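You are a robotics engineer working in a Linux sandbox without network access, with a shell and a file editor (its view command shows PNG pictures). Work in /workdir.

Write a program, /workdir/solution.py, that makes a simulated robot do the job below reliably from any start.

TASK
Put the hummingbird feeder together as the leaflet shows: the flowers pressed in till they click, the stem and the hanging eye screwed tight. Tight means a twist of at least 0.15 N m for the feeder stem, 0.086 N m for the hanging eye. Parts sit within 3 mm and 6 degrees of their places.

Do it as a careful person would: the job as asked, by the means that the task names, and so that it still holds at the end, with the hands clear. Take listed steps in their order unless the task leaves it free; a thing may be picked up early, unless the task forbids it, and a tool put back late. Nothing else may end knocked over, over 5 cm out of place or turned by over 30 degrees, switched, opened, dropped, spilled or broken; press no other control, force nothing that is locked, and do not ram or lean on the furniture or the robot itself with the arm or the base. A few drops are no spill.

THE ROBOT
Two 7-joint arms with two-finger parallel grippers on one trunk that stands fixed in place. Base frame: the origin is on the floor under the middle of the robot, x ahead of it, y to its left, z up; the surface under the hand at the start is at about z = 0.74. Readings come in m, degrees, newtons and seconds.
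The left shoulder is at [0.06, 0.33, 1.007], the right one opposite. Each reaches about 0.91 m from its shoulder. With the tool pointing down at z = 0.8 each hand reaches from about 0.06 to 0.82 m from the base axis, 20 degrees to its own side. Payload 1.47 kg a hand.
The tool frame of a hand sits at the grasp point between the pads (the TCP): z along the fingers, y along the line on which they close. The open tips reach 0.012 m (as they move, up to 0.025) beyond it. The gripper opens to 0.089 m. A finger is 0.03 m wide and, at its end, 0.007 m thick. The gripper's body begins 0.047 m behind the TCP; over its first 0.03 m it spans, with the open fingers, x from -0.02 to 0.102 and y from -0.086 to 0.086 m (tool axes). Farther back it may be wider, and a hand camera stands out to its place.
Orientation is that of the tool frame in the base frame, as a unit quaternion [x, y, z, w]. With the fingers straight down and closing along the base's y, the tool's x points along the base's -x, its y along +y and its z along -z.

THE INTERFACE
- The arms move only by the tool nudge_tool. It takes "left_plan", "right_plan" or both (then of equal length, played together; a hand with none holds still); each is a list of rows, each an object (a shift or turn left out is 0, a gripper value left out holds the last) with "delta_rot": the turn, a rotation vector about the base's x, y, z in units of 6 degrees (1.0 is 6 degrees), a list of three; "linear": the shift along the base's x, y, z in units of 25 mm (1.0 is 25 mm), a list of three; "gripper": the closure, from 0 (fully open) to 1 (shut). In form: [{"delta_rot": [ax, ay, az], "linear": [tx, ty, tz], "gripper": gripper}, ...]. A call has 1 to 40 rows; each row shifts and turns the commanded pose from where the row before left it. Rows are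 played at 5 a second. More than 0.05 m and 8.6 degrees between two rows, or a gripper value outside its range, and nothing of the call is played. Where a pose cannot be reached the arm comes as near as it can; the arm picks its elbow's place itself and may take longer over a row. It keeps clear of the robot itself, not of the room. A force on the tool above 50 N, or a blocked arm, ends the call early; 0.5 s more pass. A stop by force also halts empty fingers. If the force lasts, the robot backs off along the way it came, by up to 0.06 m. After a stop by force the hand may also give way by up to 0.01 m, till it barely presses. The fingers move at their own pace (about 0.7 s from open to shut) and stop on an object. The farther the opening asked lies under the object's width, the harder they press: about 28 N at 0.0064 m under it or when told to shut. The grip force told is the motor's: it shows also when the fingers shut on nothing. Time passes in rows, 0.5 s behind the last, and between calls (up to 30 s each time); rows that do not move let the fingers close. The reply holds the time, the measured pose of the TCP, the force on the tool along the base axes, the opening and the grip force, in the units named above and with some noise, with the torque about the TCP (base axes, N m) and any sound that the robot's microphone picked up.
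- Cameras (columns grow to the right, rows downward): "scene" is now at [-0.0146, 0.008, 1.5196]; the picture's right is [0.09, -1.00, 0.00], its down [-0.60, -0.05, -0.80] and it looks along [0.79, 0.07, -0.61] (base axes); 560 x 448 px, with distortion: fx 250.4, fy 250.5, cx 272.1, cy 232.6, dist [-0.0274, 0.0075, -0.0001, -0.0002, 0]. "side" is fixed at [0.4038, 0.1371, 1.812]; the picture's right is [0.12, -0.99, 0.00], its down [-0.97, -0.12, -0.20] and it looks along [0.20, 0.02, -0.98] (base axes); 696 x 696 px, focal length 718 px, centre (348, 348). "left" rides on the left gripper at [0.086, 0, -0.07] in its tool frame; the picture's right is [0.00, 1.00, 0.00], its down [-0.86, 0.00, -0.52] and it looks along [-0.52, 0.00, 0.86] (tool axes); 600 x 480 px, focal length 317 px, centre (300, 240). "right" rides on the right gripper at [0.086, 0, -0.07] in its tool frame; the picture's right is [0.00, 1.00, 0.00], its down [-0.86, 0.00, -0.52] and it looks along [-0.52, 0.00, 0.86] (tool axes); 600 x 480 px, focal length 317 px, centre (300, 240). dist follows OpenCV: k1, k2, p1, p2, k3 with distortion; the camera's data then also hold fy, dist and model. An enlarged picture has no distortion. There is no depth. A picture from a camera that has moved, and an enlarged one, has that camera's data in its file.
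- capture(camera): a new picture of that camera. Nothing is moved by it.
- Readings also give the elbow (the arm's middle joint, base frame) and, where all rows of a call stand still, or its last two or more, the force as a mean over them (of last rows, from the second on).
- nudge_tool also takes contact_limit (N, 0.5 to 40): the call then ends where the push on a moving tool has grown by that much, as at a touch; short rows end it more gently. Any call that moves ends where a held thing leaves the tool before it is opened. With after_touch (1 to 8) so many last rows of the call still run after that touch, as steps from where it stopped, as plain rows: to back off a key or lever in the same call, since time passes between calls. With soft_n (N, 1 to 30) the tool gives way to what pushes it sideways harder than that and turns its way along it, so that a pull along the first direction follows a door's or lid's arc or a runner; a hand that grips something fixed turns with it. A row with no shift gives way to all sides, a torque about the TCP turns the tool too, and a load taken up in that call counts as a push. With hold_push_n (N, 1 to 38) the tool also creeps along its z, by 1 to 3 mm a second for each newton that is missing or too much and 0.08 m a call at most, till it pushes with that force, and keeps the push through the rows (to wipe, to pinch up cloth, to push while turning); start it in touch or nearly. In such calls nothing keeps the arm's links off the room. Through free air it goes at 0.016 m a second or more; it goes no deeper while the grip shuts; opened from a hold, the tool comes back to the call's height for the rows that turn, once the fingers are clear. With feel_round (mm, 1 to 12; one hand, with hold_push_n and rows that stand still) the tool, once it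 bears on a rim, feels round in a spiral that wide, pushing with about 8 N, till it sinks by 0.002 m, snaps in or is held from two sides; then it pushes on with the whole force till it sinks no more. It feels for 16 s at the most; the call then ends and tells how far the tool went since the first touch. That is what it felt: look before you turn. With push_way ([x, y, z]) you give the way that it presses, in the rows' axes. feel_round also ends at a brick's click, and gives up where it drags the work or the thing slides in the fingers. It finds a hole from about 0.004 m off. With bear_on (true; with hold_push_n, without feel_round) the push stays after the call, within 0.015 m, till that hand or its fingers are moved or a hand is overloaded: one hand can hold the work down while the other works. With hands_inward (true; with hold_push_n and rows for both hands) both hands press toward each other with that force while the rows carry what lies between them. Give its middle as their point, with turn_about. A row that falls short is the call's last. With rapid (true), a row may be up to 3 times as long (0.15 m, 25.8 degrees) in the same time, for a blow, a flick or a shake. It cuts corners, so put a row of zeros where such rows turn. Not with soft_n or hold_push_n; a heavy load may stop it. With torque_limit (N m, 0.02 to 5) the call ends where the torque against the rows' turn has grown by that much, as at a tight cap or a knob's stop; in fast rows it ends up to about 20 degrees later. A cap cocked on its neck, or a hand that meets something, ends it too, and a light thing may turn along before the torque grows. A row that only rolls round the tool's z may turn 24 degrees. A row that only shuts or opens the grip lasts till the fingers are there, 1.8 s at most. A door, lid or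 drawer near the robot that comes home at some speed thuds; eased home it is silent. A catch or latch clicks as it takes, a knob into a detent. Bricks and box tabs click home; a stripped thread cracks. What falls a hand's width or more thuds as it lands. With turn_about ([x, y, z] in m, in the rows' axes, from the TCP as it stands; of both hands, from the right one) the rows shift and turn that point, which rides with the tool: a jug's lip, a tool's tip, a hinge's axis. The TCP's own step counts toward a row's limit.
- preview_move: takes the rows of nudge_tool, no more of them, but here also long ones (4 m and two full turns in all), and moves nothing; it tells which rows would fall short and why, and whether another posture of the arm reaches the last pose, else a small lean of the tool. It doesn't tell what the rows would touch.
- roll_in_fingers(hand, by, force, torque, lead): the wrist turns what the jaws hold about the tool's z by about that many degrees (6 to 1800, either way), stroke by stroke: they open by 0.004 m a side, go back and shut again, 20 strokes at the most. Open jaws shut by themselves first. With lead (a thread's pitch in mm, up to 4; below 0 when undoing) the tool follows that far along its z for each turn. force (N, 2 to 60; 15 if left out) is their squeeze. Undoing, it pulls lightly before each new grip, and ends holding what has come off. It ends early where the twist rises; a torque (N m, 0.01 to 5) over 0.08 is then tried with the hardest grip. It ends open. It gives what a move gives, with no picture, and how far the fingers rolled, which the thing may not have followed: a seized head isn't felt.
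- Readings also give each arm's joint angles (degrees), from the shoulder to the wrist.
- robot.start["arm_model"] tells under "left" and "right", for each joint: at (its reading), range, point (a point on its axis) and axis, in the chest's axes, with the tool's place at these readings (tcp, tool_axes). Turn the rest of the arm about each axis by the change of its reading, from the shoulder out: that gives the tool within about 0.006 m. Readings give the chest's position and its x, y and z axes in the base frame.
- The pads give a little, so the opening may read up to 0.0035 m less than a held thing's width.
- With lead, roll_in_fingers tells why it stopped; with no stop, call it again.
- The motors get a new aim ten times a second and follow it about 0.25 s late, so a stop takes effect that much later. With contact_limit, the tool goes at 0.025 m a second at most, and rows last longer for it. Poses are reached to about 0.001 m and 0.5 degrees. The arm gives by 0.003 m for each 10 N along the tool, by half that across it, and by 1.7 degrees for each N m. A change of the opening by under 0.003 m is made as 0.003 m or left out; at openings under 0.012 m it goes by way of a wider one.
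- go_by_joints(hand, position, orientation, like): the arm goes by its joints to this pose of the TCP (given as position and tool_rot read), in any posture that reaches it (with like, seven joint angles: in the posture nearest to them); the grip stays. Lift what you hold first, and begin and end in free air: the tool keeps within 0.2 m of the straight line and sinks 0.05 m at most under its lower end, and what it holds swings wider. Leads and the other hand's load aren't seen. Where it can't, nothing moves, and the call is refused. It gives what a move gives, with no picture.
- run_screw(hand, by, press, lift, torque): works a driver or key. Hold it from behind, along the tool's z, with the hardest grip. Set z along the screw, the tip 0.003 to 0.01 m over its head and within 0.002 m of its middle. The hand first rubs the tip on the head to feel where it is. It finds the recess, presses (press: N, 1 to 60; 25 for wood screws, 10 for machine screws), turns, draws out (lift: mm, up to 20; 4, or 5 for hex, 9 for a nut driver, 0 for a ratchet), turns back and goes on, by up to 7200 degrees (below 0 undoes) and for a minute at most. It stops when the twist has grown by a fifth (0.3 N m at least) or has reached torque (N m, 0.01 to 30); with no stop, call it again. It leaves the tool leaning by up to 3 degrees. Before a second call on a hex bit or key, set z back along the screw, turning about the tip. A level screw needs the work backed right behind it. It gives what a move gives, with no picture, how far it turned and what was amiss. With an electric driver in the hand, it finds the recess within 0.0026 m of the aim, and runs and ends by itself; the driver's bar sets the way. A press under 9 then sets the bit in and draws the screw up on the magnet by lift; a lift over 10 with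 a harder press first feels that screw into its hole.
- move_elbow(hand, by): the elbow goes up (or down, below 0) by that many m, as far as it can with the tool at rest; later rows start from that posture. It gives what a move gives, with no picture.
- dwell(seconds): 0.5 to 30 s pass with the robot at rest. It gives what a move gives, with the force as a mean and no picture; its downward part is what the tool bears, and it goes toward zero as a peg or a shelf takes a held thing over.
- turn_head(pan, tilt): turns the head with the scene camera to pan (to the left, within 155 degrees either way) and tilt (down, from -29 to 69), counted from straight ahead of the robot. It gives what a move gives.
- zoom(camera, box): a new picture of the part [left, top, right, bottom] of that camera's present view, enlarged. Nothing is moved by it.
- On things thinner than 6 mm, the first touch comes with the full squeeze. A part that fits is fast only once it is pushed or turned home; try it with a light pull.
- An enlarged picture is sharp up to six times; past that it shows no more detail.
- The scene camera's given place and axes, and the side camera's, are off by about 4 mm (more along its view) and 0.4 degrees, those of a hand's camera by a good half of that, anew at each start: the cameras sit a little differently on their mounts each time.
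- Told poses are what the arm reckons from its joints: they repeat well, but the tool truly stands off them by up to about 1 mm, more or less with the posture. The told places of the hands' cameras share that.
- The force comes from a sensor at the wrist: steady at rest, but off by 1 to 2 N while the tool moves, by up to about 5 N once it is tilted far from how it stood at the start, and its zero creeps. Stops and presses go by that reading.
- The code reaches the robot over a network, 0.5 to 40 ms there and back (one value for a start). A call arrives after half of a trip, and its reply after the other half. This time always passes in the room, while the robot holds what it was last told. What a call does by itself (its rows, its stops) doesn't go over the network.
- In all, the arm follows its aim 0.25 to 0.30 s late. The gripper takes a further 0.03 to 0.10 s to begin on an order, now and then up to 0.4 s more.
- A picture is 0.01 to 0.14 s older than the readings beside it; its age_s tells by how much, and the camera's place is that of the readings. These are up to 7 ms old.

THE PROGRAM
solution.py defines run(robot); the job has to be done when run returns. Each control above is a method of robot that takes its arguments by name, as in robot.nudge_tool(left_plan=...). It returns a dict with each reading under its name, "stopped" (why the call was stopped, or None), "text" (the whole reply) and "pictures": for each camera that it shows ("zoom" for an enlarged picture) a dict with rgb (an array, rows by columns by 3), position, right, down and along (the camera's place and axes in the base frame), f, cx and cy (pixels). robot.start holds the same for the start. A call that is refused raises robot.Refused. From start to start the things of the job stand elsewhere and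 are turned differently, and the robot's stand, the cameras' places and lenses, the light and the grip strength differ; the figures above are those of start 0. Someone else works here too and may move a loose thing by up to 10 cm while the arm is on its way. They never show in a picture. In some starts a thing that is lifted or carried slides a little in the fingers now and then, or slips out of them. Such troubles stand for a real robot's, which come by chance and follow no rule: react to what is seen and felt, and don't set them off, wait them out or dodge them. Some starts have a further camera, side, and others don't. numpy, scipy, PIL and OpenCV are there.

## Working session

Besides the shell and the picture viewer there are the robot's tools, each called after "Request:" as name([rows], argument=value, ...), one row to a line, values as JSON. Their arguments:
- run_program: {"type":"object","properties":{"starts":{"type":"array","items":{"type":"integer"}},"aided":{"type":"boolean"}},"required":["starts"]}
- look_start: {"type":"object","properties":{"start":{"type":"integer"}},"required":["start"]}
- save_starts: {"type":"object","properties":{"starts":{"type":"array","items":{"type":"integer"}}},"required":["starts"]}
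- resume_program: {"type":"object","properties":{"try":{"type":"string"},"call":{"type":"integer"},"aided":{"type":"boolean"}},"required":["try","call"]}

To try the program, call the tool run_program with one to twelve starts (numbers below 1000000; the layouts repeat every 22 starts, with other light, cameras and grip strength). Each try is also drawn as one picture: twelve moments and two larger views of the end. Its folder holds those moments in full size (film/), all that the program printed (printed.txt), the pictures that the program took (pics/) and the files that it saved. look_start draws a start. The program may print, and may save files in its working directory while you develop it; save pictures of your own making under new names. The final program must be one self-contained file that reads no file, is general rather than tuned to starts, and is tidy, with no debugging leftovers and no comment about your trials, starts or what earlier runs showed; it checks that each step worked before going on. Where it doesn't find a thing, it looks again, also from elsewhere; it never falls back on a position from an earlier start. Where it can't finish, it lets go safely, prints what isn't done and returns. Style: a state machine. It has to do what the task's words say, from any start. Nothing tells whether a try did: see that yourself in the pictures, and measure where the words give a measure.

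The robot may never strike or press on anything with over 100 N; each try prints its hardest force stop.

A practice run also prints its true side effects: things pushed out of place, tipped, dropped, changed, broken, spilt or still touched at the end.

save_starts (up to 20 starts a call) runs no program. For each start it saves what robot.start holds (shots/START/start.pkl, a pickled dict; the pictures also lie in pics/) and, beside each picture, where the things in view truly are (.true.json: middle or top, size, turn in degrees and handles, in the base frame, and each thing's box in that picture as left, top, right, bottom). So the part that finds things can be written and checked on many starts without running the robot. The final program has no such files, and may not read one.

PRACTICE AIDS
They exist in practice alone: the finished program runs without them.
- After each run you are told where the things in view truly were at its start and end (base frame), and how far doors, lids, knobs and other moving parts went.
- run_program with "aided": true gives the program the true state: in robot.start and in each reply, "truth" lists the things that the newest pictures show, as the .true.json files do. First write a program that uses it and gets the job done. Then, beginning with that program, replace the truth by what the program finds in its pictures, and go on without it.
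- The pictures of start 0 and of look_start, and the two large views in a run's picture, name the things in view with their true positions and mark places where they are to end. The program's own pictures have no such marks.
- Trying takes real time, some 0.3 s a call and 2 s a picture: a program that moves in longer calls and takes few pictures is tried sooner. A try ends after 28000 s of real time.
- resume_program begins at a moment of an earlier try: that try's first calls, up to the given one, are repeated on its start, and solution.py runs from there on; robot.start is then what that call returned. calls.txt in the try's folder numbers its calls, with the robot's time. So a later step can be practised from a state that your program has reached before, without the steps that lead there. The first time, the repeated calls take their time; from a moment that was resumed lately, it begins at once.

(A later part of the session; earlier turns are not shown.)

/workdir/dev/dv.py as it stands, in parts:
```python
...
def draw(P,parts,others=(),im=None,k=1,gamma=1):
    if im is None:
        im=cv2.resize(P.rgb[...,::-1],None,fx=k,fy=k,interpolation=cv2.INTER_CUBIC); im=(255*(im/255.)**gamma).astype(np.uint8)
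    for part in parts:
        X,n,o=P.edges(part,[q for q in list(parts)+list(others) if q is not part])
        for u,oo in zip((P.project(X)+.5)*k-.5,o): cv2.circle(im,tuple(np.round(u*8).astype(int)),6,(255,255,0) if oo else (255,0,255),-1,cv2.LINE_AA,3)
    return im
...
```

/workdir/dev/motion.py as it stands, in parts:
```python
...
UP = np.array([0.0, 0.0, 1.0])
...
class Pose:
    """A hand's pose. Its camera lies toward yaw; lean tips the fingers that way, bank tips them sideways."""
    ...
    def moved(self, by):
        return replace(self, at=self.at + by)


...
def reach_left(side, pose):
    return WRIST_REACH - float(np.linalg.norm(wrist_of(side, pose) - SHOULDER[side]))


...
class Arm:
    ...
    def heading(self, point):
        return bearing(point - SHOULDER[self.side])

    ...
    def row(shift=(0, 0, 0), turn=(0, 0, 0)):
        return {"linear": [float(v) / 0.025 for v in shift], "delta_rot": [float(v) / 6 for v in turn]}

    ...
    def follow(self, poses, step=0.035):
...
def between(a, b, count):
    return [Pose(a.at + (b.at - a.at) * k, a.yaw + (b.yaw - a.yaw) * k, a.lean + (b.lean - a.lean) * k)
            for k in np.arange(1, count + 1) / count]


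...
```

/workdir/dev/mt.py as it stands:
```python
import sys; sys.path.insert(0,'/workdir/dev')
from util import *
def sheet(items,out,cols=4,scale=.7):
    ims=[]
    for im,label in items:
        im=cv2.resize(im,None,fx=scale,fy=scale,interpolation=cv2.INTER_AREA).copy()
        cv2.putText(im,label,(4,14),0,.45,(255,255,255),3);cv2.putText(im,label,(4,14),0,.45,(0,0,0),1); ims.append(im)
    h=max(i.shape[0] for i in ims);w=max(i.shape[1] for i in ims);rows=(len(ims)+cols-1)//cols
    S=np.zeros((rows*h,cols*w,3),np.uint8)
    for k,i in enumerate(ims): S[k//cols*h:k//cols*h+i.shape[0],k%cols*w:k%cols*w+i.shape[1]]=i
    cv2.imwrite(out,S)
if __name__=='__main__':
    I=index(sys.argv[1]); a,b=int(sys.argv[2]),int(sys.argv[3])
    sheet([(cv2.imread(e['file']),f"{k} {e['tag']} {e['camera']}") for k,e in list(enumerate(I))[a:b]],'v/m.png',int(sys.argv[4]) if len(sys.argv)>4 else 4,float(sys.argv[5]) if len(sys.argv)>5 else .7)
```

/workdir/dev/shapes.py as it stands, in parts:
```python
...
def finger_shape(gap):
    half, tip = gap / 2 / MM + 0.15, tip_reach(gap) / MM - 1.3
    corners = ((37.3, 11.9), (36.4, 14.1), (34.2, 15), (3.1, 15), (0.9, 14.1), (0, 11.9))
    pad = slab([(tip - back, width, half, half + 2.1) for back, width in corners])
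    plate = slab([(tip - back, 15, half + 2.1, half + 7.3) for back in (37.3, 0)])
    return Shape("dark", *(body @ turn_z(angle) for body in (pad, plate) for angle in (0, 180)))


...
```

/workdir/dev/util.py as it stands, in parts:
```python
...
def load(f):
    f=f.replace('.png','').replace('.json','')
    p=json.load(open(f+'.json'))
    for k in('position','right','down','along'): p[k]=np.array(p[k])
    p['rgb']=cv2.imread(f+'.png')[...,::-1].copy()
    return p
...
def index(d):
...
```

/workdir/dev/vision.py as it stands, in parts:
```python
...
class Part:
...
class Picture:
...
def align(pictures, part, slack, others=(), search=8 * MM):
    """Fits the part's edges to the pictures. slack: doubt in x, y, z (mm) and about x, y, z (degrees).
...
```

View /workdir/v/m.png

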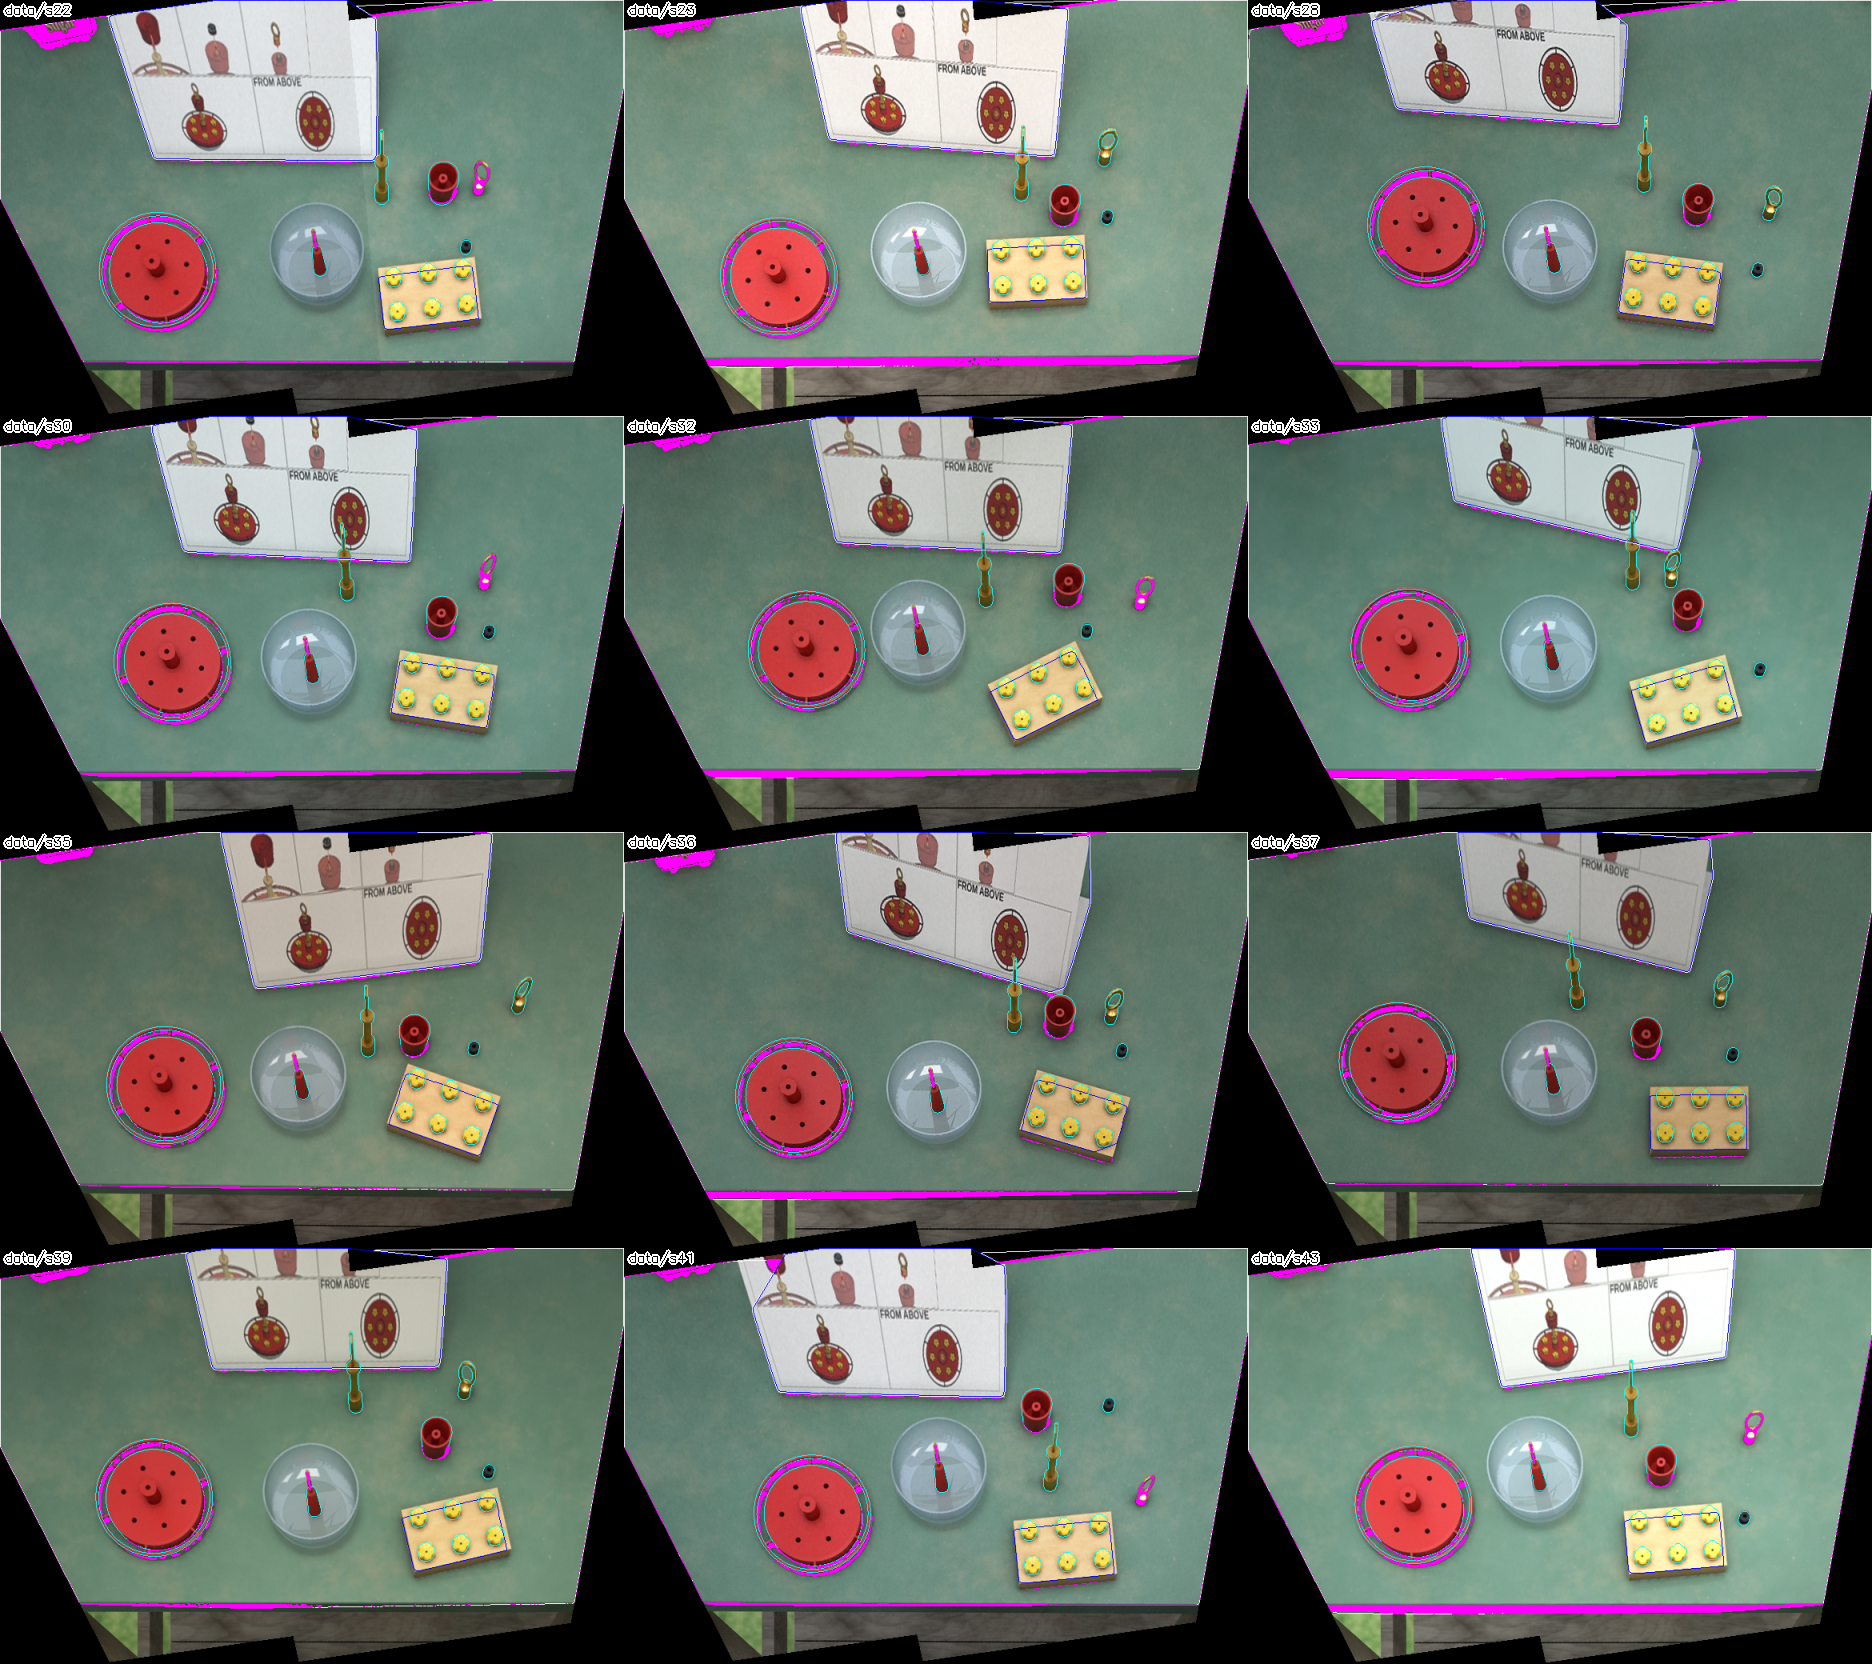

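```bash
cd /workdir; cat > dev/t10.py <<'E'
from dv import *
items=[]
for s in (22,23,28,30,32,33,35,36,37,39,41,43):
    I=index(f'data/s{s}'); out=[]
    for e in I:
        if e['tag'].startswith('fingers'):
            p=load(e['file']); side=e['camera']; at=np.array(e['rd'][side+'_position']); T=Rotation.from_quat(e['rd'][side+'_tool_rot']).as_matrix()
            f0=Part(finger_shape(e['rd'][side+'_finger_gap']),at,T); P=Picture(p)
            f,q=align([P],f0,[4,4,4,0,0,0]); out.append(f"{(at-f.at)@T*1e3} {q:.2f}")
            if s in(22,23,37): items.append((draw(P,[f]),f'{s} {e["tag"]}'))
    print(s,' | '.join(out))
sheet(items,'v/m.png',4,.7)
E
python dev/t10.py
```

```text
22 [ 2.2   1.7  -6.07] 0.49 | [ 1.92  1.55 -5.92] 0.31 | [ 0.78 -0.35 -3.98] 0.44 | [ 1.04 -0.28 -4.14] 0.35
23 [-1.49  1.07 -0.5 ] 0.50 | [-1.97  1.29  0.16] 0.36 | [-3.96 -1.1   4.81] 0.51 | [ 4.55  1.35 -0.52] 0.08
28 [ 2.13 -0.92 -0.24] 0.54 | [ 2.18 -0.31 -0.66] 0.29 | [ 2.37  0.93 -2.53] 0.53 | [ 1.97  0.85 -2.8 ] 0.40
30 [ 0.96 -1.84 -2.4 ] 0.47 | [ 1.03 -1.73 -2.39] 0.30 | [-1.42  0.3   1.1 ] 0.50 | [-1.38  0.46  1.58] 0.38
32 [-0.32  0.44 -0.36] 0.51 | [-0.27  0.95 -0.69] 0.30 | [ 3.09 -1.58 -1.48] 0.49 | [ 2.88 -1.51 -1.39] 0.42
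33 [-1.05  0.48 -0.91] 0.46 | [-1.64  0.36 -1.32] 0.34 | [ 2.94 -1.4  -2.78] 0.54 | [ 2.91 -1.85 -3.05] 0.41
35 [-2.47 -0.07  0.01] 0.40 | [-2.27  0.03 -0.49] 0.31 | [-1.35 -1.88  2.45] 0.53 | [-1.37 -1.97  2.54] 0.34
36 [ 0.69 -1.35 -2.75] 0.52 | [ 0.8  -1.48 -2.67] 0.39 | [ 0.99  0.58 -4.05] 0.51 | [ 1.2   1.14 -4.29] 0.41
37 [ 1.13 -2.94 -1.54] 0.55 | [ 1.46 -2.63 -1.64] 0.37 | [ 1.37 -2.36  0.84] 0.53 | [ 1.28 -2.4   1.19] 0.35
39 [ 0.64  0.15 -0.29] 0.52 | [ 0.48  0.33 -1.01] 0.31 | [-0.74  2.3   0.23] 0.49 | [-0.61  1.98  0.38] 0.47
41 [ 2.75  0.38 -4.63] 0.40 | [ 2.48  1.1  -4.69] 0.27 | [ 0.29 -2.37  0.97] 0.53 | [ 0.12 -2.5   0.77] 0.31
43 [ 3.   -2.58 -3.52] 0.49 | [ 3.64 -2.62 -3.56] 0.37 | [-0.91  1.18  0.74] 0.50 | [-1.1   0.92  0.27] 0.31
```

View /workdir/v/m.png

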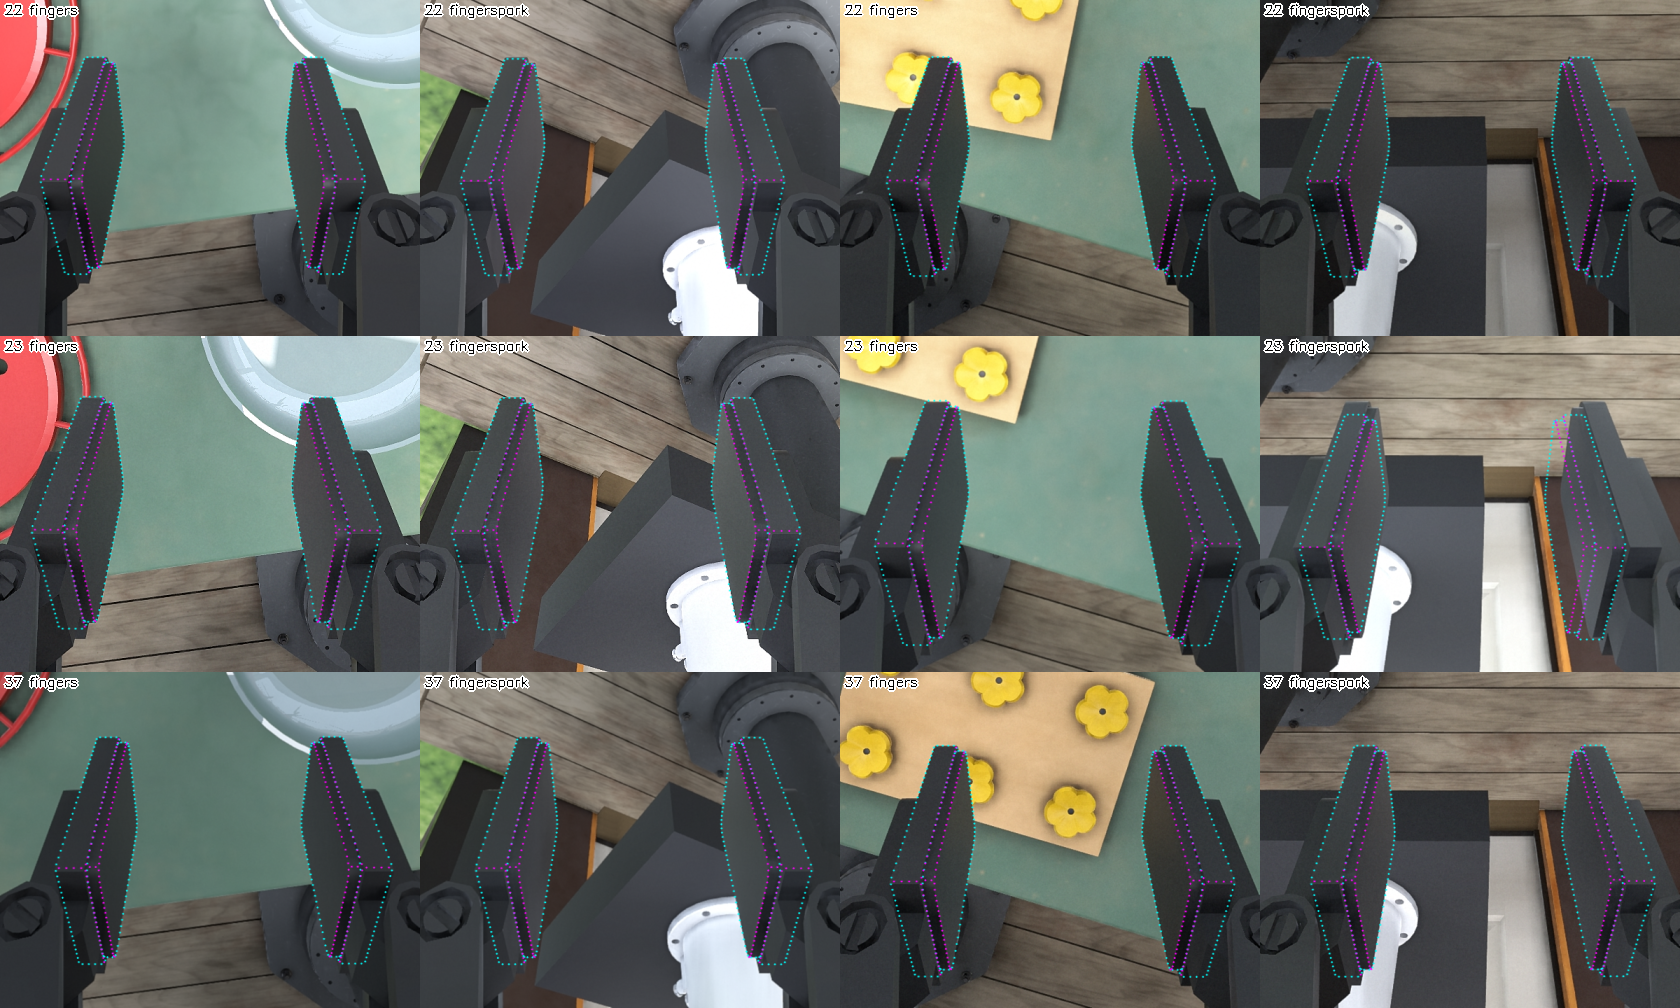

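```bash
cd /workdir; cat > dev/e7.py <<'E'
def rows_for(a,poses):
    rows,last,axes=[],a.pose,a.axes
    for goal in poses:
        n=int(np.ceil(max(np.hypot(goal.yaw-last.yaw,goal.lean-last.lean)/45,1)))
        for p in between(last,goal,n):
            rows.append(a.row((goal.at-last.at)/n,Rotation.from_matrix(p.axes@axes.T).as_rotvec(degrees=True))); axes=p.axes
        last=goal
    return rows
def run(robot):
    rd=dict(robot.start); L=Arm(robot,rd,'left'); R=Arm(robot,rd,'right')
    L.follow([Pose(np.array([.36,.62,.97]),30)]); R.follow([Pose(np.array([.42,-.45,.97]),0)])
    print([ (j['range']) for j in robot.start['arm_model']['left']['joints']] if 'joints' in robot.start['arm_model']['left'] else robot.start['arm_model']['left'])
    first=True; texts=set()
    for at in ([.58,.1,.77],[.66,.05,.77]):
        at=np.array(at); print(at)
        for dy in (-120,-90,-45,0,45,90,120):
            line=''
            for lean in (-60,-45,-30,0,30,45,60,75):
                p=Pose(at,L.heading(at)+dy,lean)
                r=robot.preview_move(left_plan=rows_for(L,[p.moved(UP*.08),p]))
                if first: print({k:v for k,v in r.items()}); first=False
                key=r['text'][:50]
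                if key not in texts and len(texts)<6: texts.add(key); print('TEXT',r)
                line+=f" {reach_left('left',p)*1e3:5.0f}{'!' if 'short' in r['text'] else ' '}"
            print(dy,line)
E
cat dev/motion.py dev/e7.py > solution.py
```

```text
(no output)
```

Request:
run_program(starts=[1])

```text
start 1: the program ran to its end; ended at 12 s after 114 calls; force stops 0; side effects: none; picture: runs/015_start1/film.png
truly, at the start (base frame, m): feeder basin middle [0.651, 0.167, 0.778], turned -84.0 degrees; feeder cover middle [0.633, 0.433, 0.755], turned -81.0 degrees; ant moat middle [0.756, -0.095, 0.753], turned -93.0 degrees; moat seal middle [0.745, -0.177, 0.744], turned -88.0 degrees; feeder flower middle [0.603, 0.018, 0.757], turned -87.0 degrees; feeder flower middle [0.606, -0.046, 0.757], turned -87.0 degrees; feeder flower middle [0.609, -0.11, 0.757], turned -87.0 degrees; feeder flower middle [0.667, 0.021, 0.757], turned -87.0 degrees; feeder flower middle [0.67, -0.043, 0.757], turned -87.0 degrees; feeder flower middle [0.673, -0.107, 0.757], turned -87.0 degrees; feeder stem middle [0.795, -0.016, 0.791], turned -99.0 degrees; hanging eye middle [0.856, -0.172, 0.764], turned -86.0 degrees; flower block middle [0.638, -0.044, 0.749], turned -87.0 degrees
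truly, at the end (base frame, m): feeder basin middle [0.651, 0.167, 0.778], turned -84.0 degrees; feeder cover middle [0.633, 0.433, 0.755], turned -81.0 degrees; ant moat middle [0.756, -0.095, 0.753], turned -93.0 degrees; moat seal middle [0.745, -0.177, 0.744], turned -88.0 degrees; feeder flower middle [0.603, 0.018, 0.757], turned -87.0 degrees; feeder flower middle [0.606, -0.046, 0.757], turned -87.0 degrees; feeder flower middle [0.609, -0.11, 0.757], turned -87.0 degrees; feeder flower middle [0.667, 0.021, 0.757], turned -87.0 degrees; feeder flower middle [0.67, -0.043, 0.757], turned -87.0 degrees; feeder flower middle [0.673, -0.107, 0.757], turned -87.0 degrees; feeder stem middle [0.795, -0.016, 0.791], turned -99.0 degrees; hanging eye middle [0.856, -0.172, 0.764], turned -86.0 degrees
he last pose from here; it does with the tool turned by [5.0, -14.0, -26.0] degrees about the base axes)', 'left hand would fall short': 'row 3, 4 (row 3: the arm is stretched; short by 0.047 m and 10.0 degrees; no clear posture reaches the last pose from here; it does with the tool turned by [5.0, -14.0, -26.0] degrees about the base axes)', 'pictures': {}}
-45    -45!     1     51    150    224    244    250    243 
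TEXT {'stopped': None, 'text': 'left hand would fall short: row 2, 3 (row 2: the arm is stretched; short by 0.096 m and 14.0 degrees; no clear posture reaches the last pose from here)', 'left hand would fall short': 'row 2, 3 (row 2: the arm is stretched; short by 0.096 m and 14.0 degrees; no clear posture reaches the last pose from here)', 'pictures': {}}
0   -103!   -47!    17    150    259    284    279    279 
45    -45!     1     51    150    224    244    250    243 
90     99    120    136    150    136    120     99     75 
120    206    208    199    150     76     35     -3    -38!
[0.66 0.05 0.77]
TEXT {'stopped': None, 'text': 'left hand would fall short: row 4, 5 (row 4: the arm is stretched; short by 0.013 m and 3.0 degrees; no clear posture reaches the last pose from here; it does with the tool turned by [-1.0, -14.0, 5.0] degrees about the base axes)', 'left hand would fall short': 'row 4, 5 (row 4: the arm is stretched; short by 0.013 m and 3.0 degrees; no clear posture reaches the last pose from here; it does with the tool turned by [-1.0, -14.0, 5.0] degrees about the base axes)', 'pictures': {}}
TEXT {'stopped': None, 'text': 'left hand would fall short: row 5, 6 (row 5: the arm is stretched; short by 0.036 m and 9.0 degrees; no clear posture reaches the last pose from here; it does with the tool turned by [-17.0, -12.0, 21.0] degrees about the base axes)', 'left hand would fall short': 'row 5, 6 (row 5: the arm is stretched; short by 0.036 m and 9.0 degrees; no clear posture reaches the last pose from here; it does with the tool turned by [-17.0, -12.0, 21.0] degrees about the base axes)', 'pictures': {}}
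-120    120    118    107     57    -17!   -55!   -92!  -125!
-90     13     31     45     57     45     31     13     -9 
-45   -135!   -91!   -42!    57    132    153    162    159 
0   -196!  -140!   -77!    57    166    194    195    189 
45   -135!   -91!   -42!    57    132    153    162    159 
90     13     31     45     57     45     31     13     -9 
120    120    118    107     57    -17!   -55!   -92!  -125!
```

```bash
cd /workdir; cut -c1-330 runs/015_start1/printed.txt | head -14
```

```text
{'at': [53.34, -26.33, -17.38, 120.79, -7.64, 84.59, -141.77], 'range': [[-175.0, 175.0], [-116.0, 118.0], [-175.0, 175.0], [-3.0, 181.0], [-175.0, 175.0], [-95.0, 178.0], [-175.0, 175.0]], 'point': [[0.06, 0.33, 0.0], [0.06, 0.33, 0.0], [-0.0176, 0.4342, 0.2626], [0.0218, 0.4076, 0.2848], [0.3011, 0.1993, 0.3287], [0.3011, 0.19
[0.58 0.1  0.77]
{'stopped': None, 'text': 'every row is in reach', 'every row is in reach': '', 'pictures': {}}
TEXT {'stopped': None, 'text': 'every row is in reach', 'every row is in reach': '', 'pictures': {}}
TEXT {'stopped': None, 'text': 'left hand would fall short: row 5, 6 (row 5: joint 1 at its end (1 is at the shoulder); short by 0.012 m and 4.0 degrees; no clear posture reaches the last pose from here; it does with the tool turned by [-6.0, -5.0, 29.0] degrees about the base axes)', 'left hand would fall short': 'row 5, 6 (row
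-120    206    208    199    150     76     35     -3    -38!
-90     99    120    136    150    136    120     99     75 
TEXT {'stopped': None, 'text': 'left hand would fall short: row 3, 4 (row 3: the arm is stretched; short by 0.047 m and 10.0 degrees; no clear posture reaches the last pose from here; it does with the tool turned by [5.0, -14.0, -26.0] degrees about the base axes)', 'left hand would fall short': 'row 3, 4 (row 3: the arm is stre
-45    -45!     1     51    150    224    244    250    243 
TEXT {'stopped': None, 'text': 'left hand would fall short: row 2, 3 (row 2: the arm is stretched; short by 0.096 m and 14.0 degrees; no clear posture reaches the last pose from here)', 'left hand would fall short': 'row 2, 3 (row 2: the arm is stretched; short by 0.096 m and 14.0 degrees; no clear posture reaches the last pose 
0   -103!   -47!    17    150    259    284    279    279 
45    -45!     1     51    150    224    244    250    243 
90     99    120    136    150    136    120     99     75 
120    206    208    199    150     76     35     -3    -38!
```

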